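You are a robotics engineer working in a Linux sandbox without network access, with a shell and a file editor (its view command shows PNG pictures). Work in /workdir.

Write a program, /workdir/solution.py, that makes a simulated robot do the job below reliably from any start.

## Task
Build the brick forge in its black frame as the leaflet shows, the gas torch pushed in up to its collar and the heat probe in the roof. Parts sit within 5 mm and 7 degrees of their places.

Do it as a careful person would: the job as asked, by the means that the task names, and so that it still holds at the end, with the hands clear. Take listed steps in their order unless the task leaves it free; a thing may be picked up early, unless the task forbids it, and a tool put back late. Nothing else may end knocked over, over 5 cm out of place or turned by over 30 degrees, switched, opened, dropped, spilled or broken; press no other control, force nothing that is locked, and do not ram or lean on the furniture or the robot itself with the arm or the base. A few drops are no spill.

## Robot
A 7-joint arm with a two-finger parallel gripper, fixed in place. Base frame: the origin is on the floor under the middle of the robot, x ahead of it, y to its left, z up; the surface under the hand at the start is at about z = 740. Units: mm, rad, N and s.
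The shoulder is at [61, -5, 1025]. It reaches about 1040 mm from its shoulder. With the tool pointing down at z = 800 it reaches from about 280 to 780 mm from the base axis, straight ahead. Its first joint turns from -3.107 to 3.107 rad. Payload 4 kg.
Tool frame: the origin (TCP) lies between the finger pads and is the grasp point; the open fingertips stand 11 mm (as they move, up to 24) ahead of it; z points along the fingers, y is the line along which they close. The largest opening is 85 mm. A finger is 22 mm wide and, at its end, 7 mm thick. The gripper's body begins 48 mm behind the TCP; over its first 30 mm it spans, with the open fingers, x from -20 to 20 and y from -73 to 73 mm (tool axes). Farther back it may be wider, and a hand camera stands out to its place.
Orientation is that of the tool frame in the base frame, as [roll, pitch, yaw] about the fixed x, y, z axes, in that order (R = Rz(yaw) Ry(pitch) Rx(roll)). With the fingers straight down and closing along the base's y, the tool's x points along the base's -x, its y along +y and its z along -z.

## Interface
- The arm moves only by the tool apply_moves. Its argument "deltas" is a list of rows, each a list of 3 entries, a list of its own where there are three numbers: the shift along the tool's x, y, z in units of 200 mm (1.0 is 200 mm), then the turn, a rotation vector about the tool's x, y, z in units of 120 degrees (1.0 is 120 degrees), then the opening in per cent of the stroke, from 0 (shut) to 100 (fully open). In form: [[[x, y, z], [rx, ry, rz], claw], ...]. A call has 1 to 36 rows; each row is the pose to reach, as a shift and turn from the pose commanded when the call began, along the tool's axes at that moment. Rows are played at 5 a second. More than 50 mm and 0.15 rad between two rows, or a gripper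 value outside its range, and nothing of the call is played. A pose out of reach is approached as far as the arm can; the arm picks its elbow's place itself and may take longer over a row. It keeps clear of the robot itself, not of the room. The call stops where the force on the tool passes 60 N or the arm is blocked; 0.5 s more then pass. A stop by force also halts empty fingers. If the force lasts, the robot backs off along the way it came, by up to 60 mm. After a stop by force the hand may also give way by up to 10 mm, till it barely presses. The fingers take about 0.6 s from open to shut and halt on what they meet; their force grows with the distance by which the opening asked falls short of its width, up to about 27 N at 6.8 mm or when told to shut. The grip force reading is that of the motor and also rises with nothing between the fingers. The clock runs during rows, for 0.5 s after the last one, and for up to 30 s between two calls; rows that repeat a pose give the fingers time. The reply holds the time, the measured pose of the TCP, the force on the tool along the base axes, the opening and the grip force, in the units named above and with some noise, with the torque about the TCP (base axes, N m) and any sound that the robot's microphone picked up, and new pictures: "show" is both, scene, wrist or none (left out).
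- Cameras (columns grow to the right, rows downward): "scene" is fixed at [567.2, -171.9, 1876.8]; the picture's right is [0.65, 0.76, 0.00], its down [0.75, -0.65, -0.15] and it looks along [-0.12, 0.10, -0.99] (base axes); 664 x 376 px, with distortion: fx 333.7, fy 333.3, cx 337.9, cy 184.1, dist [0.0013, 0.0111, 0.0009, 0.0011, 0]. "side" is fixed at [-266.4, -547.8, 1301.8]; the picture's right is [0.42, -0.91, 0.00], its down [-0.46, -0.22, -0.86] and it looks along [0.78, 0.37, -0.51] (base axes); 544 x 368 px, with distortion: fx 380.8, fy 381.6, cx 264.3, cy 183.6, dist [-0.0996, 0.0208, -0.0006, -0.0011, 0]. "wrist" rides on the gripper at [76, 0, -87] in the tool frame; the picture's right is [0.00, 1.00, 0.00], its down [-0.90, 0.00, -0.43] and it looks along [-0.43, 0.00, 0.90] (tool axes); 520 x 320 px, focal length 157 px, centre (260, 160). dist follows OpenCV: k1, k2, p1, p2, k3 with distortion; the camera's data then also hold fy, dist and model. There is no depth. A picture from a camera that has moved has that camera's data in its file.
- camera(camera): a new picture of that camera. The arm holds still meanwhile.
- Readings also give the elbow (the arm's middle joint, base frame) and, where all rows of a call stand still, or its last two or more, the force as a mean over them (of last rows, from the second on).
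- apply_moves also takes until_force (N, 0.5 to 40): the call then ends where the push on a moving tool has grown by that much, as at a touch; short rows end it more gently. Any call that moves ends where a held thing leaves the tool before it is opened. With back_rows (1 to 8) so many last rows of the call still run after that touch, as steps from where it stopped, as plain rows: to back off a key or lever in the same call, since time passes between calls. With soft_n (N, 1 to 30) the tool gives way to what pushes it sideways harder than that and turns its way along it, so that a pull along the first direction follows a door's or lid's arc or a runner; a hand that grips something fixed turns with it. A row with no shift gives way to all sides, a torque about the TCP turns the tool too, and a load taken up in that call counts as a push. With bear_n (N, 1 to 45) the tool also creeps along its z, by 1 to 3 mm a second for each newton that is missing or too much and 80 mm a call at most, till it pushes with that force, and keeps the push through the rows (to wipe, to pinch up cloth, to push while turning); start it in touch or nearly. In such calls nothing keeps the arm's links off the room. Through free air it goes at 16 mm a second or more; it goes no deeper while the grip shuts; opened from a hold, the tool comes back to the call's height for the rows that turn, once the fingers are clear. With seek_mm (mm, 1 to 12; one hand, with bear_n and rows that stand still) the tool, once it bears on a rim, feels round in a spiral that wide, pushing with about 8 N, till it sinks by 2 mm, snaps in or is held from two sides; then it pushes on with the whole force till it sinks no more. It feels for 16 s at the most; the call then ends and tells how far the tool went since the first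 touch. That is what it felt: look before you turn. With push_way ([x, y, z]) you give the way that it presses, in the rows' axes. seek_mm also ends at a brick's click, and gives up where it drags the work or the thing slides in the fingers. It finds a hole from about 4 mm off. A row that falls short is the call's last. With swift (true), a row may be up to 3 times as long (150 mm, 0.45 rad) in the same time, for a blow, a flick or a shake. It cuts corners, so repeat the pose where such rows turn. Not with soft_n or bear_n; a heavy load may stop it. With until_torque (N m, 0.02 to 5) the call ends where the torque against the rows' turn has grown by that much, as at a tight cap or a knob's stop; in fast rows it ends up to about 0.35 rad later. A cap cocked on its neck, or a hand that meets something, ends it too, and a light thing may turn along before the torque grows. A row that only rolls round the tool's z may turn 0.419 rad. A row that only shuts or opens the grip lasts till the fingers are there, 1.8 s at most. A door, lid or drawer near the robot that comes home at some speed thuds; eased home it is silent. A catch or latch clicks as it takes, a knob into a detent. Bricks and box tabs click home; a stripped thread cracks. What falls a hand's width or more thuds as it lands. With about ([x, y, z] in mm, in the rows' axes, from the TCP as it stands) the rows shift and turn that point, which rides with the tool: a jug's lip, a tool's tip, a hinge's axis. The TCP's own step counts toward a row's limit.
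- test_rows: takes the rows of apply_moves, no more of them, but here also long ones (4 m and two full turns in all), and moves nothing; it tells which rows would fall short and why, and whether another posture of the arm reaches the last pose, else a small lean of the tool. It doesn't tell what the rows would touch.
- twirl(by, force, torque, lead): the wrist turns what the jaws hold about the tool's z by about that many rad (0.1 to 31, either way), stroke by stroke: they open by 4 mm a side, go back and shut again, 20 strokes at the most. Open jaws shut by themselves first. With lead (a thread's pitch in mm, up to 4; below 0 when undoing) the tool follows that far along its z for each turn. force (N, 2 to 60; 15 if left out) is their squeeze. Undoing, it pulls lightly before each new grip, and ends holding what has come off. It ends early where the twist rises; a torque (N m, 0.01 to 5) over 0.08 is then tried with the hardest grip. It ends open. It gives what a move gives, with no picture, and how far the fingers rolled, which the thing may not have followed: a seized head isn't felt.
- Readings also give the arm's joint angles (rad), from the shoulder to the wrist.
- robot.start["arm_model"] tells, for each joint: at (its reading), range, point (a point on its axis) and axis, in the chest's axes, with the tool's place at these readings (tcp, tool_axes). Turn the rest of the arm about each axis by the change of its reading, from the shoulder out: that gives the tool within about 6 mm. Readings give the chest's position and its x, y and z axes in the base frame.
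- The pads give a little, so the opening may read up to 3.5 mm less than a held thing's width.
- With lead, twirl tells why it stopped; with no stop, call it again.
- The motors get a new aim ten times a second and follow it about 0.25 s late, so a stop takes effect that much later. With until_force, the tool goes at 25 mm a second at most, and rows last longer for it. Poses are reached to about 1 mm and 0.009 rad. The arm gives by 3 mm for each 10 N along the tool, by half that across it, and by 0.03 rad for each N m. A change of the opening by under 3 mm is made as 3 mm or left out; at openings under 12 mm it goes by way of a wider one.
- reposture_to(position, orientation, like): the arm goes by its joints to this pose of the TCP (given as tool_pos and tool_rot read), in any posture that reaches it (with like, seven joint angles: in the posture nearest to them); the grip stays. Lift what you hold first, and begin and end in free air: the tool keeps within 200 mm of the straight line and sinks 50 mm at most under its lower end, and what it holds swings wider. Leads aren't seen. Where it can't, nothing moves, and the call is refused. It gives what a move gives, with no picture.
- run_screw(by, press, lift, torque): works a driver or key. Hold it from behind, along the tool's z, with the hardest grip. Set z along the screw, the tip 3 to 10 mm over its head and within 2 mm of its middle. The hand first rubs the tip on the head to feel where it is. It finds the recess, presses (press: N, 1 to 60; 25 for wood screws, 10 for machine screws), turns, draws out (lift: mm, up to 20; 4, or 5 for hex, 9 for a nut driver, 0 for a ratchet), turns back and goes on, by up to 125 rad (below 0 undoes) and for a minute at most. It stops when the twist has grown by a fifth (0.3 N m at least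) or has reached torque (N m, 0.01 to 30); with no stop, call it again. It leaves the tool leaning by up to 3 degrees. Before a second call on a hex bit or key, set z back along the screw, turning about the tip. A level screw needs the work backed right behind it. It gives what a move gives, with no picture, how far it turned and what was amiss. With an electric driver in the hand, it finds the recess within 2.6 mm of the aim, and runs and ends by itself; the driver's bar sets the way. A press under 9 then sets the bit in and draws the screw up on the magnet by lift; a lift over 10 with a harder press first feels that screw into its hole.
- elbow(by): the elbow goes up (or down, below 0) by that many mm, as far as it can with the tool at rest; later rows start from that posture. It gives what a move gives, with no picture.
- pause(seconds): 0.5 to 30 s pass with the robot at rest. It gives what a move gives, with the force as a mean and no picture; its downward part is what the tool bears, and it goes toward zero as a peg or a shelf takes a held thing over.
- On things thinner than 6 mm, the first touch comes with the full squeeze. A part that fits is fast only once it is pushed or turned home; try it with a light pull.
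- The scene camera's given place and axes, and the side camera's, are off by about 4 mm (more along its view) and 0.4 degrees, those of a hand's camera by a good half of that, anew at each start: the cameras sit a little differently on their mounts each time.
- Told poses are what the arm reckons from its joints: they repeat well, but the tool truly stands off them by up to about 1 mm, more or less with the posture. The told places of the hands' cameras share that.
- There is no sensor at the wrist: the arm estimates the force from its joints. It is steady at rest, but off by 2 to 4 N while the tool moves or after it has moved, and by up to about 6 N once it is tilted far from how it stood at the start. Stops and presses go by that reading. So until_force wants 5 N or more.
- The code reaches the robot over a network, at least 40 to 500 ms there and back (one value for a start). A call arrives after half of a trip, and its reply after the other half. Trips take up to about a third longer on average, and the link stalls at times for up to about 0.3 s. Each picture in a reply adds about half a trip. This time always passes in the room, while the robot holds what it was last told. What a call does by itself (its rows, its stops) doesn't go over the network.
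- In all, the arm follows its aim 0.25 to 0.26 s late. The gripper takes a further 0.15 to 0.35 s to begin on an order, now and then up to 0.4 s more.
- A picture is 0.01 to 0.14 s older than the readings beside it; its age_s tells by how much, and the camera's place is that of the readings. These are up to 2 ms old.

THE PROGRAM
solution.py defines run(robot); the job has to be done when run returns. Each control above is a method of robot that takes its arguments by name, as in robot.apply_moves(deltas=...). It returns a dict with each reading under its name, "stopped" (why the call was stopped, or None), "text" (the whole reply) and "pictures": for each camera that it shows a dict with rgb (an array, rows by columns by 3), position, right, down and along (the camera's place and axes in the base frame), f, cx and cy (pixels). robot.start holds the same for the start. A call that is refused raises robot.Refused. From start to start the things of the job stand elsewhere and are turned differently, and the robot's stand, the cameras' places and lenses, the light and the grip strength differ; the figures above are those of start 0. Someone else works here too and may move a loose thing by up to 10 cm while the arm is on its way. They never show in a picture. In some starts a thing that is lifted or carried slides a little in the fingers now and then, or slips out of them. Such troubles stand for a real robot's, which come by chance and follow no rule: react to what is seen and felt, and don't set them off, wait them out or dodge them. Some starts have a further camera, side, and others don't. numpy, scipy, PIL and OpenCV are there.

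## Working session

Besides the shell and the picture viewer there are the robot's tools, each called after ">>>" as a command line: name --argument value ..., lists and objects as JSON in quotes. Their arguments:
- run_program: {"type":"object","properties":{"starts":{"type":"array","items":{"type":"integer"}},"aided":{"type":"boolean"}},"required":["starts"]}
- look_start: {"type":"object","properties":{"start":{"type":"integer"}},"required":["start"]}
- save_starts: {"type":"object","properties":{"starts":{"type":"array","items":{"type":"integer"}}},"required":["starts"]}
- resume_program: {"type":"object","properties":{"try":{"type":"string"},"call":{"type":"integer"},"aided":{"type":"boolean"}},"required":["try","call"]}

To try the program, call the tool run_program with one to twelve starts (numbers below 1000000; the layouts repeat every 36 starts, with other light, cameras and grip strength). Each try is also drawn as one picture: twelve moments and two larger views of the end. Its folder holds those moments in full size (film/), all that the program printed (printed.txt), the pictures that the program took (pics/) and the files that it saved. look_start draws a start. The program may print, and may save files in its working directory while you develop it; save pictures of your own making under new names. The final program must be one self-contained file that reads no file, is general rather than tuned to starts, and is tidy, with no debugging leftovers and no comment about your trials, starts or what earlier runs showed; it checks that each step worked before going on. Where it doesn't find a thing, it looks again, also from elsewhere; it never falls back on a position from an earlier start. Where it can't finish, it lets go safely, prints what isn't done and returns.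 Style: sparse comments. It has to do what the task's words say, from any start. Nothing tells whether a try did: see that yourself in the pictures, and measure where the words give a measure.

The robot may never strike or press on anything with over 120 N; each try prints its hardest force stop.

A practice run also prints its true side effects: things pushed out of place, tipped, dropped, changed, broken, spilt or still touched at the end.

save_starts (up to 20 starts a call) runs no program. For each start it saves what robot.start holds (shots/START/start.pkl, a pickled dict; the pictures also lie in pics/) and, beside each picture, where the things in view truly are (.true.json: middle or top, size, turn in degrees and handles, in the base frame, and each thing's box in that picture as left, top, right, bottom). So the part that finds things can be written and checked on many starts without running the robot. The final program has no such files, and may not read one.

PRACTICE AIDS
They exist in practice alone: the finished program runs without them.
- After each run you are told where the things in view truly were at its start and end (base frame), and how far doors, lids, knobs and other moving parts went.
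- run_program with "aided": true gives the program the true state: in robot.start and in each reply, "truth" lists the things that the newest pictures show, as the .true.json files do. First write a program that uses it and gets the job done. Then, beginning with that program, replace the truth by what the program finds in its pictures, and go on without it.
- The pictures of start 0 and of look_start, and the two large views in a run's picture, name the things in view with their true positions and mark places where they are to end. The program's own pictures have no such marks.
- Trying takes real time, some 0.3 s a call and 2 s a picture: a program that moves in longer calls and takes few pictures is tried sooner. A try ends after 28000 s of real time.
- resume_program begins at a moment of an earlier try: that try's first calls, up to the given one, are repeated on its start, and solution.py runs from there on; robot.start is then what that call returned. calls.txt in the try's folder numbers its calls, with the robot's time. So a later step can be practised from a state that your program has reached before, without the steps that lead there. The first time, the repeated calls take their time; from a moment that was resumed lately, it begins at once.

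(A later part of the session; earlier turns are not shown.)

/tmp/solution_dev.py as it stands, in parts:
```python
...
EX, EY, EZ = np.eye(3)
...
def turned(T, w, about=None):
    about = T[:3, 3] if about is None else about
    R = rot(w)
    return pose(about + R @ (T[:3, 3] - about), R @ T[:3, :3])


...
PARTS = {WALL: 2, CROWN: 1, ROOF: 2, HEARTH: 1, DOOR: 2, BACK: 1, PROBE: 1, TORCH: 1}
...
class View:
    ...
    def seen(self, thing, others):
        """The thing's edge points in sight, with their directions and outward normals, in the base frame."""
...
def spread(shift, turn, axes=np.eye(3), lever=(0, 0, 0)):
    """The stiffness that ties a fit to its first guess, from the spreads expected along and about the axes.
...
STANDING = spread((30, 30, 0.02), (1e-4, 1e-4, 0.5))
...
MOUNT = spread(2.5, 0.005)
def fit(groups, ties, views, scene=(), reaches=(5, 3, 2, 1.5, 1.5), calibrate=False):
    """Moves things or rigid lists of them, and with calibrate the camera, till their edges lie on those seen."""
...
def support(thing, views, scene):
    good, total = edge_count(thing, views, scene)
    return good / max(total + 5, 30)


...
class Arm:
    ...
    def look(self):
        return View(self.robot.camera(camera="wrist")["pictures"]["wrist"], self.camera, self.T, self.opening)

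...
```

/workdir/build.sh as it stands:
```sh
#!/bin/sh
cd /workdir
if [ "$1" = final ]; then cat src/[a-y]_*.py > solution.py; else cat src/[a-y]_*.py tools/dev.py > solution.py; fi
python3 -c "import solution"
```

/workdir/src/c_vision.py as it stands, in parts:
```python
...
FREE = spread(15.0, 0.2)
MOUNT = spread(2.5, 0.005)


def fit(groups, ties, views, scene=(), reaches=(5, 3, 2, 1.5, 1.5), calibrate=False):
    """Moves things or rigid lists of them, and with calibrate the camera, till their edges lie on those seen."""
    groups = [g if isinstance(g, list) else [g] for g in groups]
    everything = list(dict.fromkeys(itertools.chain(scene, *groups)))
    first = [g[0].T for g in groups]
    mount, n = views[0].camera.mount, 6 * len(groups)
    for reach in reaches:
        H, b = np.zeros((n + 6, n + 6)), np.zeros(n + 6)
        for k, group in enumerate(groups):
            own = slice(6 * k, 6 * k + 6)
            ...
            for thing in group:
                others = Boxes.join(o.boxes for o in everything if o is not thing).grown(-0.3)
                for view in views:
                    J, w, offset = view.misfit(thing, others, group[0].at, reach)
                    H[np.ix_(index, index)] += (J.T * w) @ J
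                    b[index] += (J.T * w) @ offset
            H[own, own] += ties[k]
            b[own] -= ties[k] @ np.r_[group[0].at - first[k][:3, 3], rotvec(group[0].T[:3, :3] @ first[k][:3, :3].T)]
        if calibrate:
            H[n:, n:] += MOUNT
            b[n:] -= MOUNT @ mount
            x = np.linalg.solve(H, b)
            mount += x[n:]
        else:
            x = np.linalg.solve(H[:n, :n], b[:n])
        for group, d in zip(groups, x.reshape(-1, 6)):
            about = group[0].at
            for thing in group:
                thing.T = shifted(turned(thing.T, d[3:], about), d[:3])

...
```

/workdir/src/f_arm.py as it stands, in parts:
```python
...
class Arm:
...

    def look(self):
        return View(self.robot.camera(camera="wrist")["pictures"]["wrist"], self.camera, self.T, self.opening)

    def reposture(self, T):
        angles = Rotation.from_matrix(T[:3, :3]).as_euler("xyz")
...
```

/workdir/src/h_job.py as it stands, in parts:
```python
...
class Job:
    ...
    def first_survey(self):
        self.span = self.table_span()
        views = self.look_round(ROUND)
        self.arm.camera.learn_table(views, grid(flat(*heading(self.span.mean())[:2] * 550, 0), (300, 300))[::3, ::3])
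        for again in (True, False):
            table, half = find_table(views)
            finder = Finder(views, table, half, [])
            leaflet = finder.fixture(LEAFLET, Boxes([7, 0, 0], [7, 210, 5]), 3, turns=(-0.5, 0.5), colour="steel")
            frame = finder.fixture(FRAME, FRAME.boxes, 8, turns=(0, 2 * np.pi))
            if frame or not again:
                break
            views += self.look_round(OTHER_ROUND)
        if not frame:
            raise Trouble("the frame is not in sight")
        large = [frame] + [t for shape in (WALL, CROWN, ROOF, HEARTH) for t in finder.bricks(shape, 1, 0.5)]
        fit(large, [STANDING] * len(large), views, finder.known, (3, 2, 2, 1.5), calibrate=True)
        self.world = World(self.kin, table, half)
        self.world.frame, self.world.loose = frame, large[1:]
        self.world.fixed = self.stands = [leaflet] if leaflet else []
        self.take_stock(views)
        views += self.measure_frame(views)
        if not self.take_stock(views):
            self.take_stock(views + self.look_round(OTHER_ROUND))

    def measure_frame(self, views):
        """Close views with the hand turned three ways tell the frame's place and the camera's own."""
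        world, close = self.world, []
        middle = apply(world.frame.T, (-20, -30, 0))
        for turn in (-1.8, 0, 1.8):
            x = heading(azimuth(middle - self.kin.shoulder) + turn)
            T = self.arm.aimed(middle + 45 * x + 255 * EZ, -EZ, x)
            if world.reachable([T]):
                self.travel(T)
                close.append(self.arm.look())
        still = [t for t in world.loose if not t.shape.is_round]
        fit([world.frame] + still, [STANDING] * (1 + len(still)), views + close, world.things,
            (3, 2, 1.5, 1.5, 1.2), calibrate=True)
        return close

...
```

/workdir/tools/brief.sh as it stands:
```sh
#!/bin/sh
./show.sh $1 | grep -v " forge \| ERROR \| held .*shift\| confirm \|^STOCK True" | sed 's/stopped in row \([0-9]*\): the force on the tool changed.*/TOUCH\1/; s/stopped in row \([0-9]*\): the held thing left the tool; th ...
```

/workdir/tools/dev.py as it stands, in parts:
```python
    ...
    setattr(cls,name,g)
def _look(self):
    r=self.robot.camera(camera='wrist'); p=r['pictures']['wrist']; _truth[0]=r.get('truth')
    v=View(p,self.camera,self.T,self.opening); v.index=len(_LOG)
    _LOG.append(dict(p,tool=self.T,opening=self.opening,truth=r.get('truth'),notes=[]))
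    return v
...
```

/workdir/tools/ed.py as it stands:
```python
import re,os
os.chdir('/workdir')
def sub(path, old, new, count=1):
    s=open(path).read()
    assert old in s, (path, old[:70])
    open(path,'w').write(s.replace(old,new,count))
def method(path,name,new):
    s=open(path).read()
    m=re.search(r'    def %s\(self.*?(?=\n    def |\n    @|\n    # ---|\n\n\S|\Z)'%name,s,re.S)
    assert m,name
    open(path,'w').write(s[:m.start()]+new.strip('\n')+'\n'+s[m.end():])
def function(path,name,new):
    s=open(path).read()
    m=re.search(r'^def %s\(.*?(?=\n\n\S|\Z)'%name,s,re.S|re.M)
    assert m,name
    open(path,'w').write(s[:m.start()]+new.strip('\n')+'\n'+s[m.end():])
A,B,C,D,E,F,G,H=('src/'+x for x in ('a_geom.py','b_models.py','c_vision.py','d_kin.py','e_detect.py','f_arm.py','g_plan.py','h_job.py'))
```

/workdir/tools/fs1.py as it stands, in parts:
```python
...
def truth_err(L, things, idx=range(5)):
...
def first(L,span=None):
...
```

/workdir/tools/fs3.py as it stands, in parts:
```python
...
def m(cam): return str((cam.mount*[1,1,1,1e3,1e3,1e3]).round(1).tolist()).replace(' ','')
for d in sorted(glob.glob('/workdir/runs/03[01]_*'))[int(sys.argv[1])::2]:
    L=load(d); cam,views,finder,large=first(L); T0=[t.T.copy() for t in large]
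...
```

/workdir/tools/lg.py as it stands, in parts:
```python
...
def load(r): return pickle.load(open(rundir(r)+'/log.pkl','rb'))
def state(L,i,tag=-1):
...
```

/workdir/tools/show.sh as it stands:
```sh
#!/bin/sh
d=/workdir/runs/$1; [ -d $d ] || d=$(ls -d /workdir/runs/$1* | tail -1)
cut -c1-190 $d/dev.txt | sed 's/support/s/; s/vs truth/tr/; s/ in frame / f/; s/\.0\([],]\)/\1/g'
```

```bash
cd /workdir/tools; python3 - <<'EOF'
from ed import *
sub(C,'''MOUNT = spread(2.5, 0.005)
''','''MOUNT = spread(2.5, 0.005)
''')
sub(C,'''def fit(groups, ties, views, scene=(), reaches=(5, 3, 2, 1.5, 1.5), calibrate=False):
    """Moves things or rigid lists of them, and with calibrate the camera, till their edges lie on those seen."""''','''def fit(groups, ties, views, scene=(), reaches=(5, 3, 2, 1.5, 1.5), mount_tie=None):
    """Moves things or rigid lists of them, and with a tie for it the camera, till their edges lie on those seen."""''')
sub(C,'''        if calibrate:
            H[n:, n:] += MOUNT
            b[n:] -= MOUNT @ mount
''','''        if mount_tie is not None:
            H[n:, n:] += mount_tie
            b[n:] -= mount_tie @ mount
''')
sub(C,'''MOUNT = spread(2.5, 0.005)
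''','')
sub(H,'(3, 2, 2, 1.5), calibrate=True)','(3, 2, 2, 1.5), spread(0.45, 0.0009))')
sub(H,'''(3, 2, 1.5, 1.5, 1.2), calibrate=True)''','''(6, 5, 4, 3, 3, 2, 2, 1.5, 1.5, 1.2), spread(2.5, 0.005))''')
sub(F,'''    def look(self):
''','''    def look(self):
        """A picture is a little older than its readings, so the arm comes to rest first."""
        self.state = self.robot.pause(seconds=0.5)
''')
sub('tools/dev.py','''def _look(self):
''','''def _look(self):
    self.state=self.robot.pause(seconds=0.5)
''')
EOF
cat > fs4.py <<'EOF'
from fs1 import *
def err(L,large):
    e=[np.hypot(*d[:2]) for _,d in truth_err(L,large[1:])]; e=[x for x in e if x<25]
    return round(float(np.mean(e)),1)
def m(cam): return str((cam.mount*[1,1,1,1e3,1e3,1e3]).round(1).tolist()).replace(' ','')
for r in sys.argv[1:]:
    L=load(r); cam,views,finder,large=first(L)
    close=[View(p,cam,p['tool'],p['opening']) for p in L[5:8] if any(n['tag']=='frame' for n in p['notes'])]
    fit(large,[STANDING]*len(large),views,finder.known,(3,2,2,1.5),spread(0.45,0.0009))
    T0=[t.T.copy() for t in large]; m0=cam.mount.copy()
    for drift in (-0.012,-0.006,0,0.006,0.012):
        s=f'{r[-8:]} {drift}'
        for r2 in ((6,5,4,3,3,2,2,1.5,1.5,1.2),(10,8,6,5,4,3,3,2,2,1.5,1.5,1.2)):
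            for t,T in zip(large,T0): t.T=turned(T,EZ*drift,np.array([61,-5,0.]))
            cam.mount[:]=m0+np.array([-520*drift,0,0,0,0,-drift])
            e0=err(L,large)
            fit(large,[STANDING]*len(large),views+close,finder.known,r2,spread(2.5,0.005))
            s+=f' | {e0} -> {err(L,large)} {m(cam)}'
        print(s,flush=True)
EOF
(python3 - 031_start39 031_start45 < fs4.py > /tmp/a0.txt &  python3 - 031_start59 031_start44 < fs4.py > /tmp/a1.txt; wait); cat /tmp/a0.txt /tmp/a1.txt
```

```text
_start39 -0.012 | 6.4 -> 1.5 [-0.5,-2.0,-0.6,0.7,3.0,-3.6] | 6.4 -> 1.5 [-0.6,-2.0,-0.7,0.8,3.0,-3.6]
_start39 -0.006 | 3.4 -> 1.5 [-0.5,-2.0,-0.6,0.8,3.0,-3.6] | 3.4 -> 1.5 [-0.6,-2.0,-0.7,0.9,3.0,-3.6]
_start39 0 | 3.9 -> 1.5 [-0.6,-2.0,-0.6,0.8,3.0,-3.6] | 3.9 -> 1.5 [-0.6,-2.0,-0.7,0.9,3.0,-3.6]
_start39 0.006 | 6.7 -> 1.9 [-0.9,-1.2,-0.6,1.8,2.6,-4.7] | 6.7 -> 1.5 [-0.6,-1.9,-0.7,0.9,3.0,-3.6]
_start39 0.012 | 10.3 -> 9.3 [-6.8,-0.4,0.4,-0.1,2.4,-16.4] | 10.3 -> 1.5 [-0.6,-1.9,-0.7,1.1,2.9,-3.7]
_start45 -0.012 | 8.0 -> 1.4 [1.6,-4.0,-3.5,1.8,-1.0,-1.3] | 8.0 -> 0.3 [0.5,-3.9,-3.2,1.0,-0.8,-2.9]
_start45 -0.006 | 4.3 -> 0.3 [0.5,-3.9,-3.2,1.0,-0.8,-2.9] | 4.3 -> 0.3 [0.5,-3.9,-3.2,1.0,-0.8,-2.9]
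_start45 0 | 1.2 -> 0.3 [0.5,-3.9,-3.2,1.1,-0.8,-2.9] | 1.2 -> 0.3 [0.5,-3.9,-3.2,1.0,-0.8,-2.9]
_start45 0.006 | 3.6 -> 0.3 [0.5,-3.9,-3.2,1.0,-0.8,-2.9] | 3.6 -> 0.3 [0.5,-3.9,-3.2,1.0,-0.8,-2.9]
_start45 0.012 | 7.3 -> 3.6 [-2.9,-3.7,-2.6,-1.0,0.8,-7.3] | 7.3 -> 0.3 [0.5,-3.9,-3.2,1.0,-0.8,-2.9]
_start59 -0.012 | 5.5 -> 0.6 [0.5,-1.6,-5.1,2.0,-5.0,4.6] | 5.5 -> 0.6 [0.5,-1.6,-5.1,2.0,-5.0,4.6]
_start59 -0.006 | 1.9 -> 0.6 [0.5,-1.6,-5.1,2.0,-5.0,4.6] | 1.9 -> 0.6 [0.5,-1.7,-5.1,2.0,-5.0,4.6]
_start59 0 | 2.1 -> 0.6 [0.5,-1.6,-5.1,2.0,-5.0,4.6] | 2.1 -> 0.6 [0.5,-1.7,-5.1,2.0,-5.0,4.6]
_start59 0.006 | 5.8 -> 0.6 [0.5,-1.6,-5.1,2.1,-5.0,4.5] | 5.8 -> 0.6 [0.5,-1.7,-5.1,2.0,-5.0,4.6]
_start59 0.012 | 9.5 -> 3.1 [-2.7,-2.1,-5.1,1.0,-3.7,-0.8] | 9.5 -> 0.6 [0.5,-1.6,-5.1,2.0,-5.0,4.6]
_start44 -0.012 | 7.4 -> 3.7 [4.8,-1.3,5.6,4.7,-1.8,-0.9] | 7.4 -> 0.5 [1.3,-1.0,6.7,3.2,0.0,-5.6]
_start44 -0.006 | 4.2 -> 0.5 [1.3,-1.0,6.7,3.3,0.0,-5.6] | 4.2 -> 0.5 [1.3,-1.0,6.7,3.3,0.0,-5.6]
_start44 0 | 1.7 -> 0.5 [1.3,-1.0,6.7,3.3,0.0,-5.6] | 1.7 -> 0.5 [1.3,-1.0,6.7,3.2,0.0,-5.6]
_start44 0.006 | 3.5 -> 0.5 [1.3,-1.0,6.7,3.3,0.0,-5.6] | 3.5 -> 0.5 [1.3,-1.0,6.7,3.3,0.0,-5.6]
_start44 0.012 | 6.7 -> 0.9 [0.8,-1.4,6.2,2.9,0.5,-6.0] | 6.7 -> 0.5 [1.3,-1.0,6.7,3.3,0.0,-5.6]
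```

```bash
cd /workdir/tools; python3 - <<'EOF'
from ed import *
sub(H,'''(6, 5, 4, 3, 3, 2, 2, 1.5, 1.5, 1.2), spread(2.5, 0.005))''','''(10, 8, 6, 5, 4, 3, 3, 2, 2, 1.5, 1.5, 1.2), spread(2.5, 0.005))''')
EOF
cat > fs5.py <<'EOF'
from fs1 import *
import time
def m(cam): return str((cam.mount*[1,1,1,1e3,1e3,1e3]).round(1).tolist()).replace(' ','')
for d in sorted(glob.glob('/workdir/runs/03[01]_*')+glob.glob('/workdir/runs/02[89]_*'))[int(sys.argv[1])::2]:
    try: L=load(d)
    except Exception: continue
    if not any(n['tag']=='frame' for n in L[5]['notes']): continue
    v,things,n=state(L,0,0); cam=v.camera
    views=[View(p,cam,p['tool'],p['opening']) for p in L[:8] if any(n['tag'] in ('frame','stock') for n in p['notes'])]
    _,after,n2=state(L,5,'frame')
    still=[t for t in things if t.shape in PARTS and not t.shape.is_round]; t0=time.time()
    fit([things[0]]+still,[STANDING]*(1+len(still)),views,things,(10,8,6,5,4,3,3,2,2,1.5,1.5,1.2),spread(2.5,0.005))
    e=[round(float(np.hypot(*d[:2])),1) for _,d in truth_err(L,still)]
    print(d[-11:],m(cam),'frame vs old',(things[0].at-after[0].at)[:2].round(1),[x for x in e if 2<x<100],round(support(things[0],views[5:],things),2),round(time.time()-t0),flush=True)
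EOF
(python3 - 0 < fs5.py > /tmp/a0.txt &  python3 - 1 < fs5.py > /tmp/a1.txt; wait); cat /tmp/a0.txt /tmp/a1.txt
```

```text
/030_start0 [-1.9,-1.1,1.1,0.9,-3.1,0.9] frame vs old [-0. -0.] [73.8] 0.81 4
030_start18 [-2.1,0.2,4.8,2.8,-2.5,2.1] frame vs old [-0.  0.] [] 0.83 4
/030_start3 [-1.4,-0.9,1.7,-0.9,2.6,-0.9] frame vs old [-0. -0.] [] 0.82 4
030_start34 [0.1,0.2,-1.0,1.0,5.2,2.7] frame vs old [-0. -0.] [] 0.83 4
030_start42 [-0.8,1.7,-0.4,3.9,2.4,-0.1] frame vs old [ 0. -0.] [2.2] 0.83 4
031_start38 [-0.8,-2.1,-3.4,-0.1,4.5,4.5] frame vs old [0. 0.] [] 0.83 4
031_start41 [0.1,1.8,4.3,2.0,2.3,3.2] frame vs old [ 0. -0.] [] 0.85 4
031_start44 [1.5,-1.2,7.0,3.3,-0.5,-5.8] frame vs old [-0. -0.] [] 0.82 5
031_start47 [-1.1,0.7,2.5,-2.1,-5.4,0.1] frame vs old [0.2 0.1] [84.9] 0.85 4
031_start53 [0.6,0.2,1.5,0.4,-5.0,-0.6] frame vs old [-0. -0.] [82.8] 0.82 4
031_start59 [0.5,-1.7,-5.2,1.8,-5.0,4.5] frame vs old [-1.1 -2.8] [] 0.81 4
/030_start1 [0.2,-0.5,-1.3,-3.4,2.7,-0.3] frame vs old [0. 0.] [] 0.84 4
030_start19 [0.3,0.4,2.5,-1.8,-1.6,2.0] frame vs old [-0.  0.] [] 0.82 4
030_start31 [0.8,-0.6,-1.0,1.4,3.1,0.2] frame vs old [-0.1 -0.1] [95.7] 0.81 4
/030_start4 [0.2,0.6,1.0,1.5,-1.0,3.0] frame vs old [-0. -0.] [] 0.81 4
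/030_start5 [0.1,0.3,0.5,1.2,3.3,1.2] frame vs old [-0. -0.] [] 0.86 4
031_start39 [-0.5,-1.9,-0.7,1.4,2.6,-3.6] frame vs old [ 6.2 -6.5] [2.4] 0.83 4
031_start43 [1.8,0.9,0.5,-0.4,-0.9,-4.4] frame vs old [-0. -0.] [] 0.85 4
031_start45 [0.5,-3.9,-3.2,1.1,-0.7,-2.8] frame vs old [-0. -0.] [] 0.8 4
031_start49 [-2.7,1.6,-2.5,2.4,0.3,0.6] frame vs old [0. 0.] [] 0.85 4
031_start56 [1.1,1.5,1.0,0.8,2.0,-2.2] frame vs old [-0.  0.] [] 0.81 5
031_start61 [-0.4,-1.7,3.2,3.4,6.4,-4.3] frame vs old [-0.1  0.1] [97.5] 0.84 4
```

```bash
cd /workdir/tools; ./brief.sh 031_start59 | cut -c1-150 | tail -75
```

```text
  ANYWHERE heat probe ('[471,-10,750]', '[-0.13,0,0.99]', np.float64(0.91), 'tr [0.7,2.5,0.4] tilt 82')
  ANYWHERE gas torch ('[547,-212,777]', '[0.04,0,1]', np.float64(0.82), 'tr [2.3,2.8,0.7] tilt 0')
FRAME [575.6,112.4,740] 0.22 moved [0.2,-0.9,-0] mount [-1.9,-3,-6,1.6,-4.2,0.3]
MOVE hearth slab -> hearth slab c2.5 w55.0 o63 G [0,0,17] z [-0,0.08,-1] @129
MOVE wall -> plain wall c0.4 w32.0 o58 G [0,0,33] z [0,0,-1] @186
   t133 play 6 jaws 0/31.9 [9] off [0.3,-0.1,2.8] [1,-8,-2] F [2,-1,6]  
MOVE wall -> drilled wall c0.5 w32.0 o58 G [-2,0,33] z [0.07,0.23,-0.97] @228
MOVE back -> back c0.4 w32.0 o58 G [0,0,25] z [0,0,-1] @268
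MOVE roof -> back roof c0.6 w48.0 o74 G [0,0,17] z [-0,0,-1] @311
MOVE roof -> front roof c0.4 w48.0 o74 G [0,0,9] z [-0,0,-1] @353
   t285 play 5 jaws 0/48.0 [9] off [5.5,-0.4,12.6] [-2,-13,-6] F [0,-3,-0] TOUCH3
MOVE drilled roof -> drilled roof c0.9 w52.0 o78 G [0,0,33] z [-0,0,-1] @402
MOVE gas torch -> aside c0.4 w21 o47 G [10,0,11] z [-0,0.04,-1] @470
   t373 play 1 jaws 0/20.9 [6] off [0.1,-0,2.2] [-3,-2,4] F [1,-2,-1] TOUCH1
MOVE gas torch -> gas torch c0.1 w21 o47 G [29,0,11] z [-0.01,0.09,-1] @543
MOVE heat probe -> heat probe c1.1 w28 o46 G [-47,-0,16] z [0.39,-0.34,-0.85] @622
MOVE door -> left door c0.7 w40.0 o66 G [2,0,43] z [0.06,-0.1,-0.99] @683
   t488 play 4 jaws 0/40.1 [9] off [0.1,-0,10.5] [0,-5,2] F [-2,-0,2] TOUCH4
   t494 play 4 jaws 0/40.1 [9] off [0.2,-0.7,10.6] [-4,-4,-5] F [-0,-1,-1] TOUCH4
MOVE door -> right door c3.7 w40.0 o58 G [-8,0,43] z [-0.21,0.22,-0.95] @772
   t554 play 1 jaws 0/42.5  off [0.4,-0,0] [-2,-0,-0] F [0,-1,1]  
   t571 play 4 jaws 0/42.5 [9] off [-1.2,0.1,4.5] [4,-2,-1] F [-4,-2,-0] TOUCH4
PLACED 0.20 0.70 0.42 0.14 0.40 0.37 0.41 0.73 0.37 0.35
PLACED 0.20 0.64 0.36 0.26 0.41 0.47 0.38 0.73 0.40 0.33
PLACED 0.03 0.68 0.53 0.23 0.36 0.44 0.37 0.73 0.44
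PLACED 0.00 0.76 0.42 0.19 0.37 0.40 0.38 0.75 0.50 0.30
MOVE door -> left door c1.1 w40.0 o66 G [7,0,43] z [0.22,0.01,-0.98] @984
TROUBLE something new lies near the door
PLACED 0.37 0.58 0.40 0.00 0.29 0.52 0.25 0.72 0.40 0.48
  NOT STAYING door [481,153,790] 0.53 0.95
  ANYWHERE door ('[477,138,803]', '[0.03,-0.81,-0.58]', np.float64(0.7), 'tr [-1.7,-20.3,3.5] tilt 16')
PUSH door [436.4,96,812.5] [438.6,143.8,814.4] [0.1,-0.45,-0.89]
TROUBLE the door is not where it was
PLACED 0.44 0.69 0.44 0.00 0.31 0.48 0.28 0.67 0.46 0.51
  NOT STAYING door [477,138,803] 0.58 0.94
  ANYWHERE door ('[479,159,797]', '[-0.01,-0.29,-0.96]', np.float64(0.7), 'tr [0.2,0.5,-1.6] tilt 16')
MOVE door -> left door c1.2 w40.0 o66 G [7,0,-43] z [0.13,-0.28,-0.95] @1127
PLACED 0.23 0.61 0.45 0.30 0.42 0.49 0.41 0.72 0.50
MOVE door -> aside c0.7 w40.0 o66 G [-2,0,43] z [0.12,0,-0.99] @1193
TROUBLE the door is not where it was
PLACED 0.59 0.64 0.45 0.00 0.29 0.56 0.30 0.68 0.39
  NOT STAYING door [477,70,795] 0.49 0.85
  ANYWHERE door ('[476,89,781]', '[0,-1,-0.08]', np.float64(0.75), 'tr [0.1,0.8,-2.9] tilt 83')
MOVE door -> left door c1.3 w40.0 o66 G [7,0,-49] z [0.18,0.04,-0.98] @1281
TROUBLE the door is not where it was
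PLACED 0.45 0.65 0.52 0.00 0.27 0.54 0.31 0.70 0.48
  NOT STAYING door [479,152,792] 0.50 0.96
  ANYWHERE door
STOCK False 1 ['leafl', 'probe', 'torch', 'clutt', 'clutt', 'clutt'] holes crown
  ANYWHERE door
STOCK False 1 ['leafl', 'probe', 'torch', 'clutt', 'clutt', 'clutt'] holes crown
TROUBLE the left door cannot be reached
  ANYWHERE door ('[479,150,794]', '[-0.02,0.03,1]', np.float64(0.73), 'tr [0,-1,-1.3] tilt 0')
TROUBLE the right door cannot be reached
TROUBLE the right door cannot be reached
TROUBLE the right door cannot be reached
TROUBLE the right door cannot be reached
TROUBLE the right door cannot be reached
TROUBLE the right door cannot be reached
TROUBLE the right door cannot be reached
TROUBLE the right door could not be placed
END @1815
```

```bash
cd /workdir; ./build.sh; python3 -c "import ast;ast.parse(open('solution.py').read())"; awk 'length>120' src/*.py
```

```text
(no output)
```

>>> run_program --starts '[39,59,62,63,64,65,66,68,69,71]' --aided true

```text
start 39: the program ran to its end; ended at 1085 s after 582 calls; force stops 0; side effects: none; picture: runs/034_start39/film.png
truly, at the start (base frame, mm): hearth slab middle [554.0, 402.0, 751.0], turned -69.0 degrees; plain wall brick middle [731.0, 499.0, 778.0], turned 26.0 degrees; drilled wall brick middle [608.0, 556.0, 778.0], turned 2.0 degrees; back brick middle [701.0, 350.0, 770.0], turned 132.0 degrees; roof brick middle [468.0, 568.0, 756.0], turned -135.0 degrees; door brick middle [382.0, -68.0, 781.0], turned 143.0 degrees; roof brick middle [486.0, -205.0, 756.0], turned 124.0 degrees; door brick middle [538.0, 140.0, 781.0], turned -92.0 degrees; drilled roof brick middle [616.0, -3.0, 766.0], turned -25.0 degrees; gas torch middle [753.0, 130.0,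 759.0], turned 82.0 degrees; heat probe middle [682.0, 175.0, 750.0], turned 31.0 degrees
truly, at the end (base frame, mm): hearth slab middle [575.0, 260.0, 765.0], turned -90.0 degrees; plain wall brick middle [576.0, 305.0, 798.0], turned -90.0 degrees; drilled wall brick middle [576.0, 215.0, 798.0], turned 90.0 degrees; back brick middle [635.0, 260.0, 806.0], turned -90.0 degrees; roof brick middle [628.0, 260.0, 852.0], turned 90.0 degrees; door brick middle [478.0, 302.0, 795.0], turned -90.0 degrees; roof brick middle [522.0, 260.0, 852.0], turned 90.0 degrees; door brick middle [478.0, 220.0, 795.0], turned 90.0 degrees; drilled roof brick middle [575.0, 260.0, 862.0], turned -90.0 degrees; gas torch middle [575.0, 139.0, 798.0], turned -90.0 degrees; heat probe middle [575.0, 261.0, 868.0], turned -156.0 degrees
front roof brick: the fingers did not close on the roof brick
gas torch: the gas torch has slipped out of the fingers
gas torch: the gas torch has slipped out of the fingers
right door: the door brick has slipped out of the fingers
right door: no free way for the arm
the forge is built

start 59: the program ran to its end; ended at 627 s after 332 calls; force stops 0; side effects: none; picture: runs/034_start59/film.png
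truly, at the start (base frame, mm): hearth slab middle [564.0, 287.0, 751.0], turned 93.0 degrees; plain wall brick middle [591.0, 367.0, 778.0], turned 89.0 degrees; drilled wall brick middle [607.0, 516.0, 778.0], turned 164.0 degrees; back brick middle [460.0, 433.0, 770.0], turned -43.0 degrees; roof brick middle [407.0, 228.0, 756.0], turned 85.0 degrees; door brick middle [697.0, 50.0, 781.0], turned 7.0 degrees; roof brick middle [443.0, -305.0, 756.0], turned -103.0 degrees; door brick middle [467.0, -87.0, 781.0], turned 28.0 degrees; drilled roof brick middle [664.0, -222.0, 766.0], turned -86.0 degrees; gas torch middle [545.0, -215.0, 776.0], turned -90.0 degrees; heat probe middle [470.0, -12.0, 750.0], turned -114.0 degrees
truly, at the end (base frame, mm): hearth slab middle [576.0, 111.0, 765.0], turned 90.0 degrees; plain wall brick middle [576.0, 156.0, 798.0], turned -90.0 degrees; drilled wall brick middle [576.0, 65.0, 798.0], turned -90.0 degrees; back brick middle [635.0, 111.0, 806.0], turned -90.0 degrees; roof brick middle [628.0, 110.0, 852.0], turned 90.0 degrees; door brick middle [479.0, 70.0, 795.0], turned -90.0 degrees; roof brick middle [522.0, 110.0, 852.0], turned -90.0 degrees; door brick middle [479.0, 151.0, 795.0], turned -90.0 degrees; drilled roof brick middle [575.0, 109.0, 862.0], turned 90.0 degrees; gas torch middle [575.0, -12.0, 798.0], turned -90.0 degrees; heat probe middle [576.0, 109.0, 868.0], turned 168.0 degrees; leaflet middle [896.0, 110.0, 873.0], turned -91.0 degrees
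the forge is built

start 62: the program ran to its end; ended at 657 s after 313 calls; force stops 0; side effects: none; picture: runs/034_start62/film.png
truly, at the start (base frame, mm): hearth slab middle [403.0, 536.0, 751.0], turned 93.0 degrees; plain wall brick middle [246.0, 441.0, 778.0], turned -100.0 degrees; drilled wall brick middle [311.0, 714.0, 778.0], turned 16.0 degrees; back brick middle [269.0, 284.0, 770.0], turned -65.0 degrees; roof brick middle [164.0, 574.0, 756.0], turned 24.0 degrees; door brick middle [472.0, 175.0, 781.0], turned -106.0 degrees; roof brick middle [603.0, 11.0, 756.0], turned 107.0 degrees; door brick middle [363.0, 216.0, 781.0], turned 155.0 degrees; drilled roof brick middle [789.0, 162.0, 766.0], turned -32.0 degrees; gas torch middle [657.0, 225.0, 759.0], turned 49.0 degrees; heat probe middle [499.0, 81.0, 750.0], turned -56.0 degrees
truly, at the end (base frame, mm): hearth slab middle [471.0, 343.0, 765.0], turned 135.0 degrees; plain wall brick middle [439.0, 376.0, 798.0], turned -45.0 degrees; drilled wall brick middle [503.0, 311.0, 798.0], turned 135.0 degrees; back brick middle [513.0, 386.0, 806.0], turned 135.0 degrees; roof brick middle [433.0, 306.0, 852.0], turned -45.0 degrees; door brick middle [430.0, 247.0, 795.0], turned 135.0 degrees; roof brick middle [508.0, 380.0, 852.0], turned 135.0 degrees; door brick middle [373.0, 304.0, 795.0], turned 135.0 degrees; drilled roof brick middle [471.0, 343.0, 862.0], turned -45.0 degrees; gas torch middle [556.0, 257.0, 798.0], turned -45.0 degrees; heat probe middle [471.0, 344.0, 868.0], turned -139.0 degrees; leaflet middle [655.0, 573.0, 873.0], turned -49.0 degrees
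the forge is built

start 63: the program ran to its end; ended at 725 s after 400 calls; force stops 0; side effects: none; picture: runs/034_start63/film.png
truly, at the start (base frame, mm): hearth slab middle [713.0, -79.0, 751.0], turned -100.0 degrees; plain wall brick middle [444.0, 69.0, 778.0], turned 52.0 degrees; drilled wall brick middle [718.0, 150.0, 778.0], turned -28.0 degrees; back brick middle [464.0, -343.0, 770.0], turned -111.0 degrees; roof brick middle [424.0, 206.0, 756.0], turned 163.0 degrees; door brick middle [567.0, -30.0, 781.0], turned 87.0 degrees; roof brick middle [436.0, -433.0, 756.0], turned 7.0 degrees; door brick middle [451.0, -30.0, 781.0], turned -78.0 degrees; drilled roof brick middle [704.0, -452.0, 766.0], turned -154.0 degrees; gas torch middle [545.0, -515.0, 776.0], turned -90.0 degrees; heat probe middle [553.0, -325.0, 753.0], turned 111.0 degrees
truly, at the end (base frame, mm): hearth slab middle [576.0, -190.0, 765.0], turned -90.0 degrees; plain wall brick middle [576.0, -144.0, 798.0], turned 90.0 degrees; drilled wall brick middle [575.0, -234.0, 798.0], turned 90.0 degrees; back brick middle [636.0, -189.0, 806.0], turned -90.0 degrees; roof brick middle [522.0, -189.0, 852.0], turned -90.0 degrees; door brick middle [478.0, -230.0, 795.0], turned -90.0 degrees; roof brick middle [628.0, -190.0, 852.0], turned 90.0 degrees; door brick middle [479.0, -149.0, 795.0], turned 90.0 degrees; drilled roof brick middle [575.0, -189.0, 862.0], turned -90.0 degrees; gas torch middle [574.0, -311.0, 798.0], turned -90.0 degrees; heat probe middle [575.0, -189.0, 868.0], turned -33.0 degrees; leaflet middle [909.0, -210.0, 873.0], turned -90.0 degrees
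gas torch: the gas torch has slipped out of the fingers
the forge is built

start 64: the program ran to its end; ended at 785 s after 371 calls; force stops 0; side effects: none; picture: runs/034_start64/film.png
truly, at the start (base frame, mm): hearth slab middle [569.0, 255.0, 751.0], turned 87.0 degrees; plain wall brick middle [721.0, 373.0, 778.0], turned -110.0 degrees; drilled wall brick middle [481.0, 531.0, 778.0], turned 100.0 degrees; back brick middle [613.0, 528.0, 770.0], turned 76.0 degrees; roof brick middle [430.0, 411.0, 756.0], turned -133.0 degrees; door brick middle [619.0, -195.0, 781.0], turned -17.0 degrees; roof brick middle [461.0, -252.0, 756.0], turned 121.0 degrees; door brick middle [400.0, -5.0, 781.0], turned -45.0 degrees; drilled roof brick middle [712.0, -217.0, 766.0], turned -65.0 degrees; gas torch middle [724.0, 67.0, 759.0], turned 89.0 degrees; heat probe middle [673.0, 162.0, 750.0], turned 167.0 degrees
truly, at the end (base frame, mm): hearth slab middle [576.0, 111.0, 765.0], turned 90.0 degrees; plain wall brick middle [576.0, 156.0, 798.0], turned -90.0 degrees; drilled wall brick middle [576.0, 67.0, 798.0], turned -90.0 degrees; back brick middle [636.0, 113.0, 806.0], turned 90.0 degrees; roof brick middle [628.0, 110.0, 852.0], turned 90.0 degrees; door brick middle [479.0, 69.0, 795.0], turned 90.0 degrees; roof brick middle [523.0, 110.0, 852.0], turned -90.0 degrees; door brick middle [479.0, 150.0, 795.0], turned 90.0 degrees; drilled roof brick middle [576.0, 111.0, 862.0], turned 90.0 degrees; gas torch middle [575.0, -10.0, 798.0], turned -90.0 degrees; heat probe middle [575.0, 112.0, 868.0], turned -5.0 degrees; leaflet middle [896.0, 67.0, 873.0], turned -96.0 degrees
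hearth slab: the hearth slab is not between the fingers as it should be
the forge is built

start 65: the program ran to its end; ended at 1418 s after 724 calls; force stops 0; side effects: none; picture: runs/034_start65/film.png
truly, at the start (base frame, mm): hearth slab middle [623.0, 524.0, 751.0], turned -128.0 degrees; plain wall brick middle [533.0, 293.0, 778.0], turned -98.0 degrees; drilled wall brick middle [570.0, 390.0, 778.0], turned 74.0 degrees; back brick middle [278.0, 69.0, 770.0], turned 107.0 degrees; roof brick middle [404.0, 559.0, 756.0], turned 66.0 degrees; door brick middle [278.0, 154.0, 781.0], turned -145.0 degrees; roof brick middle [360.0, -49.0, 756.0], turned 112.0 degrees; door brick middle [399.0, 309.0, 781.0], turned 111.0 degrees; drilled roof brick middle [578.0, -120.0, 766.0], turned 175.0 degrees; gas torch middle [445.0, -165.0, 776.0], turned -90.0 degrees; heat probe middle [632.0, 194.0, 750.0], turned 76.0 degrees
truly, at the end (base frame, mm): hearth slab middle [475.0, 161.0, 765.0], turned -90.0 degrees; plain wall brick middle [476.0, 206.0, 798.0], turned -90.0 degrees; drilled wall brick middle [476.0, 115.0, 798.0], turned 90.0 degrees; back brick middle [536.0, 161.0, 806.0], turned -90.0 degrees; roof brick middle [423.0, 161.0, 852.0], turned 90.0 degrees; door brick middle [379.0, 201.0, 795.0], turned -90.0 degrees; roof brick middle [528.0, 161.0, 852.0], turned -90.0 degrees; door brick middle [378.0, 120.0, 795.0], turned 90.0 degrees; drilled roof brick middle [475.0, 160.0, 862.0], turned 90.0 degrees; gas torch middle [475.0, 38.0, 798.0], turned -90.0 degrees; heat probe middle [476.0, 160.0, 868.0], turned -143.0 degrees; leaflet middle [809.0, 140.0, 873.0], turned -90.0 degrees
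back brick: the back brick has slipped out of the fingers
back brick: the back brick has slipped out of the fingers
back brick: the back brick is not between the fingers as it should be
front roof brick: the fingers did not close on the roof brick
front roof brick: the roof brick has slipped out of the fingers
left door: the door brick has slipped out of the fingers
left door: the door brick has slipped out of the fingers
the forge is built

start 66: the program ran to its end; ended at 599 s after 337 calls; force stops 0; side effects: none; picture: runs/034_start66/film.png
truly, at the start (base frame, mm): hearth slab middle [563.0, 337.0, 751.0], turned -80.0 degrees; plain wall brick middle [337.0, 246.0, 778.0], turned -170.0 degrees; drilled wall brick middle [371.0, 498.0, 778.0], turned -19.0 degrees; back brick middle [658.0, 264.0, 770.0], turned -176.0 degrees; roof brick middle [600.0, 487.0, 756.0], turned -144.0 degrees; door brick middle [670.0, 39.0, 781.0], turned -166.0 degrees; roof brick middle [364.0, -62.0, 756.0], turned -83.0 degrees; door brick middle [328.0, 110.0, 781.0], turned 5.0 degrees; drilled roof brick middle [650.0, -91.0, 766.0], turned 40.0 degrees; gas torch middle [441.0, -261.0, 759.0], turned -158.0 degrees; heat probe middle [672.0, 122.0, 750.0], turned 105.0 degrees
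truly, at the end (base frame, mm): hearth slab middle [526.0, 160.0, 765.0], turned -90.0 degrees; plain wall brick middle [525.0, 206.0, 798.0], turned -90.0 degrees; drilled wall brick middle [526.0, 115.0, 798.0], turned -90.0 degrees; back brick middle [586.0, 160.0, 806.0], turned 90.0 degrees; roof brick middle [473.0, 161.0, 852.0], turned 90.0 degrees; door brick middle [427.0, 119.0, 795.0], turned 90.0 degrees; roof brick middle [578.0, 160.0, 852.0], turned -90.0 degrees; door brick middle [429.0, 200.0, 795.0], turned 90.0 degrees; drilled roof brick middle [525.0, 160.0, 862.0], turned -90.0 degrees; gas torch middle [526.0, 38.0, 798.0], turned -90.0 degrees; heat probe middle [525.0, 159.0, 868.0], turned 54.0 degrees; leaflet middle [849.0, 128.0, 873.0], turned -88.0 degrees
the forge is built

start 68: the program ran to its end; ended at 594 s after 318 calls; force stops 0; side effects: none; picture: runs/034_start68/film.png
truly, at the start (base frame, mm): hearth slab middle [610.0, 307.0, 751.0], turned 65.0 degrees; plain wall brick middle [435.0, 255.0, 778.0], turned 100.0 degrees; drilled wall brick middle [599.0, 492.0, 778.0], turned 127.0 degrees; back brick middle [337.0, 177.0, 770.0], turned -26.0 degrees; roof brick middle [410.0, 516.0, 756.0], turned 56.0 degrees; door brick middle [664.0, 144.0, 781.0], turned -122.0 degrees; roof brick middle [700.0, -72.0, 756.0], turned -12.0 degrees; door brick middle [661.0, 52.0, 781.0], turned 163.0 degrees; drilled roof brick middle [614.0, -203.0, 766.0], turned -57.0 degrees; gas torch middle [332.0, -156.0, 759.0], turned -115.0 degrees; heat probe middle [422.0, -205.0, 750.0], turned 156.0 degrees
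truly, at the end (base frame, mm): hearth slab middle [526.0, 160.0, 765.0], turned 90.0 degrees; plain wall brick middle [525.0, 205.0, 798.0], turned -90.0 degrees; drilled wall brick middle [526.0, 115.0, 798.0], turned 90.0 degrees; back brick middle [586.0, 160.0, 806.0], turned -90.0 degrees; roof brick middle [473.0, 161.0, 852.0], turned 90.0 degrees; door brick middle [428.0, 201.0, 795.0], turned 90.0 degrees; roof brick middle [578.0, 160.0, 852.0], turned 90.0 degrees; door brick middle [427.0, 120.0, 795.0], turned 90.0 degrees; drilled roof brick middle [525.0, 161.0, 862.0], turned -90.0 degrees; gas torch middle [525.0, 39.0, 798.0], turned -90.0 degrees; heat probe middle [525.0, 160.0, 868.0], turned -1.0 degrees; leaflet middle [848.0, 198.0, 873.0], turned -87.0 degrees
the forge is built

start 69: the program ran to its end; ended at 842 s after 451 calls; force stops 0; side effects: none; picture: runs/034_start69/film.png
truly, at the start (base frame, mm): hearth slab middle [618.0, -85.0, 751.0], turned 178.0 degrees; plain wall brick middle [654.0, -236.0, 778.0], turned -61.0 degrees; drilled wall brick middle [751.0, 81.0, 778.0], turned 27.0 degrees; back brick middle [418.0, -23.0, 770.0], turned -56.0 degrees; roof brick middle [567.0, 84.0, 756.0], turned 99.0 degrees; door brick middle [105.0, -344.0, 781.0], turned -75.0 degrees; roof brick middle [246.0, -258.0, 756.0], turned 93.0 degrees; door brick middle [343.0, -56.0, 781.0], turned 114.0 degrees; drilled roof brick middle [343.0, -516.0, 766.0], turned 114.0 degrees; gas torch middle [436.0, -372.0, 759.0], turned -40.0 degrees; heat probe middle [451.0, -88.0, 750.0], turned 41.0 degrees
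truly, at the end (base frame, mm): hearth slab middle [450.0, -223.0, 765.0], turned -135.0 degrees; plain wall brick middle [481.0, -191.0, 798.0], turned 45.0 degrees; drilled wall brick middle [418.0, -255.0, 798.0], turned 45.0 degrees; back brick middle [492.0, -266.0, 806.0], turned -135.0 degrees; roof brick middle [412.0, -185.0, 852.0], turned 45.0 degrees; door brick middle [352.0, -184.0, 795.0], turned -135.0 degrees; roof brick middle [487.0, -260.0, 852.0], turned -135.0 degrees; door brick middle [410.0, -126.0, 795.0], turned -135.0 degrees; drilled roof brick middle [449.0, -224.0, 862.0], turned 45.0 degrees; gas torch middle [364.0, -308.0, 798.0], turned -135.0 degrees; heat probe middle [449.0, -224.0, 868.0], turned 157.0 degrees; leaflet middle [647.0, -497.0, 873.0], turned -135.0 degrees
hearth slab: the hearth slab has slipped out of the fingers
front roof brick: the roof brick has slipped out of the fingers
the forge is built

start 71: the program ran to its end; ended at 999 s after 512 calls; force stops 0; side effects: none; picture: runs/034_start71/film.png
truly, at the start (base frame, mm): hearth slab middle [454.0, 384.0, 751.0], turned 7.0 degrees; plain wall brick middle [593.0, 470.0, 778.0], turned -110.0 degrees; drilled wall brick middle [598.0, 618.0, 778.0], turned -2.0 degrees; back brick middle [654.0, 340.0, 770.0], turned 163.0 degrees; roof brick middle [556.0, 347.0, 756.0], turned 99.0 degrees; door brick middle [814.0, -60.0, 781.0], turned 103.0 degrees; roof brick middle [472.0, -194.0, 756.0], turned -156.0 degrees; door brick middle [817.0, 0.0, 781.0], turned 97.0 degrees; drilled roof brick middle [489.0, 34.0, 766.0], turned 73.0 degrees; gas torch middle [663.0, -168.0, 759.0], turned 30.0 degrees; heat probe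 middle [734.0, -37.0, 750.0], turned -83.0 degrees
truly, at the end (base frame, mm): hearth slab middle [625.0, 211.0, 765.0], turned 90.0 degrees; plain wall brick middle [625.0, 256.0, 798.0], turned -90.0 degrees; drilled wall brick middle [625.0, 165.0, 798.0], turned -90.0 degrees; back brick middle [685.0, 209.0, 806.0], turned -90.0 degrees; roof brick middle [678.0, 210.0, 852.0], turned 90.0 degrees; door brick middle [529.0, 169.0, 795.0], turned 90.0 degrees; roof brick middle [572.0, 210.0, 852.0], turned -90.0 degrees; door brick middle [528.0, 251.0, 795.0], turned 90.0 degrees; drilled roof brick middle [624.0, 210.0, 862.0], turned -90.0 degrees; gas torch middle [625.0, 89.0, 798.0], turned -90.0 degrees; heat probe middle [624.0, 210.0, 868.0], turned 13.0 degrees; leaflet middle [885.0, 286.0, 873.0], turned -76.0 degrees
plain wall: the wall brick has slipped out of the fingers
plain wall: the wall brick has slipped out of the fingers
plain wall: the wall brick is not between the fingers as it should be
back roof brick: the roof brick has slipped out of the fingers
left door: something new lies near the door brick
the forge is built
```

```bash
cd /workdir/tools; ./brief.sh 034_start65 | grep -v "^PLACED" | cut -c1-150; ./show.sh 034_start64 | sed -n 1,14p | cut -c1-150
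```

```text
  ANYWHERE heat probe ('[632,194,750]', '[-0.13,-0,0.99]', np.float64(0.96), 'tr [0.5,-0.1,0.4] tilt 82')
  ANYWHERE gas torch ('[444,-162,759]', '[-0.03,-0,1]', np.float64(0.68), 'tr [-1.2,3.4,-17.3] tilt 0')
FRAME [474.9,160.5,740] -0.03 moved [-0.3,-0.2,-0] mount [0.5,-1.7,0.8,0.7,-0.7,0.3]
MOVE hearth slab -> hearth slab c3.1 w55.0 o81 G [0,0,17] z [0.09,0.12,-0.99] @114
   t103 play 5 jaws 0/56.4 [9] off [-0.1,-0.3,3.4] [2,-4,4] F [0,-0,-2] TOUCH5
MOVE wall -> plain wall c0.5 w32.0 o50 G [1,0,33] z [0.12,-0.02,-0.99] @164
MOVE wall -> drilled wall c0.4 w32.0 o58 G [0,0,33] z [-0,-0,-1] @202
   t178 play 6 jaws 0/32.0 [9] off [0.4,-0.3,2.9] [0,-3,-1] F [-1,-1,-1] TOUCH6
MOVE back -> back c1.0 w32.0 o58 G [0,-6,32] z [-0.14,0.46,-0.88] @248
   t206 play 8 jaws 0/0.0  off [0.1,-0.6,-18.6] [1,-3,5] F [-1,-0,1] LEFT7 
TROUBLE the back has slipped out of the fingers
  NOT STAYING gas torch [444,-162,759] 0.58 0.82
  ANYWHERE gas torch ('[444,-168,759]', '[-0.03,0,1]', np.float64(0.56), 'tr [-0.5,-2.6,-17.3] tilt 0')
  ANYWHERE back ('[299,30,778]', '[-0,-0.8,0.6]', np.float64(0.94), 'tr [-0.1,0.2,-0.6] tilt 53')
MOVE back -> aside c0.8 w32.0 o58 G [0,-19,13] z [-0.07,0.26,-0.96] @333
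MOVE back -> back c0.4 w32.0 o58 G [0,0,25] z [0,0,-1] @377
   t341 play 10 jaws 0/0.0  off [22.5,-120.4,-5.8] [-0,-0,1001] F [0,0,-1] LEFT1 
TROUBLE the back has slipped out of the fingers
  NOT STAYING gas torch [444,-168,759] 0.56 0.87
  ANYWHERE gas torch ('[445,-164,778]', '[0.01,-0,1]', np.float64(0.79), 'tr [-0.1,1.1,2.4] tilt 0')
  ANYWHERE back ('[543,65,772]', '[-0.67,-0.01,0.74]', np.float64(0.92), 'tr [-0.2,0.1,0.2] tilt 40')
MOVE back -> aside c0.5 w54.0 o80 G [-4,0,20] z [0,0.07,-1] @479
TROUBLE the back is not between the fingers as it should be
MOVE back -> aside c0.5 w54.0 o80 G [-4,0,20] z [0.01,0.07,-1] @574
   t536 play 1 jaws 0/54.1 [6] off [0.5,0.3,2.3] [-2,-0,0] F [-4,-2,-1] TOUCH1
MOVE back -> back c0.4 w32.0 o58 G [0,0,25] z [0,0,-1] @620
MOVE roof -> back roof c0.6 w48.0 o74 G [0,-1,17] z [-0.04,0.11,-0.99] @663
MOVE roof -> front roof c0.4 w48.0 o74 G [0,0,9] z [-0,0,-1] @719
   t648 play 1 jaws 0/0.0  off [0.8,0.1,0.1] [-4,2,-1] F [1,-0,1]  
TROUBLE the fingers did not close on the roof
  NOT STAYING roof [403,558,756] 0.08 0.25
MOVE roof -> front roof c0.5 w48.0 o74 G [0,1,9] z [0.05,0.11,-0.99] @780
   t736 play 9 jaws 0/10.0  off [-8.3,47.2,-7.4] [25,7,-279] F [2,0,-2] LEFT7 ['heard: thud']
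TROUBLE the roof has slipped out of the fingers
MOVE roof -> front roof c0.4 w48.0 o74 G [0,0,9] z [0,0,-1] @847
MOVE drilled roof -> drilled roof c0.9 w52.0 o78 G [0,0,33] z [0,0,-1] @888
MOVE gas torch -> aside c0.4 w21 o47 G [10,0,11] z [0,0.01,-1] @946
MOVE gas torch -> gas torch c0.1 w21 o47 G [29,0,11] z [0.09,0,-1] @1001
MOVE heat probe -> aside c0.0 w28 o54 G [-37,-0,15] z [0.01,-0,-1] @1058
   t1022 play 1 jaws 0/27.5 [6] off [-0.2,0.3,2] [2,5,2] F [-1,0,0] TOUCH1
MOVE heat probe -> heat probe c0.8 w28 o54 G [-46,-0,14] z [0.49,0.02,-0.87] @1101
MOVE door -> left door c1.0 w40.0 o66 G [7,0,43] z [-0.11,-0.04,-0.99] @1139
   t1095 play 10 jaws 0/20.1  off [0.1,-0.2,0.1] [-1,7,1] F [-1,0,-2] stopped in row 10: the held thing left the tool; the command ['heard: 
TROUBLE the door has slipped out of the fingers
MOVE door -> left door c1.0 w40.0 o66 G [7,0,43] z [0.07,-0.1,-0.99] @1208
   t1180 play 8 jaws 0/0.0  off [0.2,0.2,-37.2] [3,-3,2] F [-1,1,-2] LEFT6 
TROUBLE the door has slipped out of the fingers
MOVE door -> left door c1.0 w40.0 o66 G [7,0,43] z [0.06,-0.1,-0.99] @1285
MOVE door -> aside c5.3 w40.0 o52 G [-21,-0,-17] z [-0.27,-0.55,-0.79] @1337
   t1303 play 1 jaws 0/42.8  off [0.2,-0.1,0.3] [3,-1,-4] F [-5,-3,1]  
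MOVE door -> right door c0.7 w40.0 o66 G [-2,0,43] z [-0.1,0.07,-0.99] @1383
END @1461
  ANYWHERE heat probe ('[674,162,750]', '[-0.13,-0,0.99]', np.float64(0.88), 'tr [1.3,0.1,0.4] tilt 82')
  ANYWHERE gas torch ('[724,67,759]', '[-0.03,-0,1]', np.float64(0.88), 'tr [0.4,-0,-0.3] tilt 2')
STOCK True 11 ['leafl', 'probe', 'torch', 'clutt', 'clutt', 'clutt'] holes [0.04,0.71] [0.64,1.75] crown [[0.02,0.42],[1.83,1.87]]
FRAME [575.7,110.4,740] 0.03 moved [0.3,0.1,-0] mount [-0.8,-1.5,0.4,-1.1,0.8,-2.7]
STOCK True 11 ['leafl', 'probe', 'torch', 'clutt', 'clutt', 'clutt'] holes [0.04,1.42] [0.64,3.5] crown [[0.02,0.42],[1.84,1.87]]
MOVE hearth slab -> hearth slab cost 0.9 width 55.0 open 81 G [0,0,17] z [0,-0,-1] real 119
  #8 confirm hearth slab [568,255.5,751] moved [-1.1,-0.1,-0] s 0.94 colour 0.98 tr [-1,0.5,-0] tilt 0
  #9 held hearth slab shift [49.7,0.4,0] turn [0,-3,-10] s 0.74 tr [0.6,-0.5,-0.3] tilt 0 f[-57,150.1,10.7]
TROUBLE the hearth slab is not between the fingers as it should be
PLACED
STOCK True 11 ['leafl', 'probe', 'torch', 'clutt', 'clutt', 'clutt'] holes [0.04,2.38] [0.64,6.5] crown [[0.02,0.42],[1.32,1.39]]
MOVE hearth slab -> hearth slab cost 0.9 width 55.0 open 81 G [0,0,17] z [0.01,0.01,-1] real 199
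  #18 confirm hearth slab [518.5,261,751] moved [-0.1,0.5,0.3] s 0.94 colour 0.98 tr [0.5,0,-0] tilt 0
  #19 held hearth slab shift [0.3,-0.5,-0.5] turn [0,7,-4] s 0.94 tr [0.3,-0.1,-0.6] tilt 0 f[-57.3,150.5,10.4]
```

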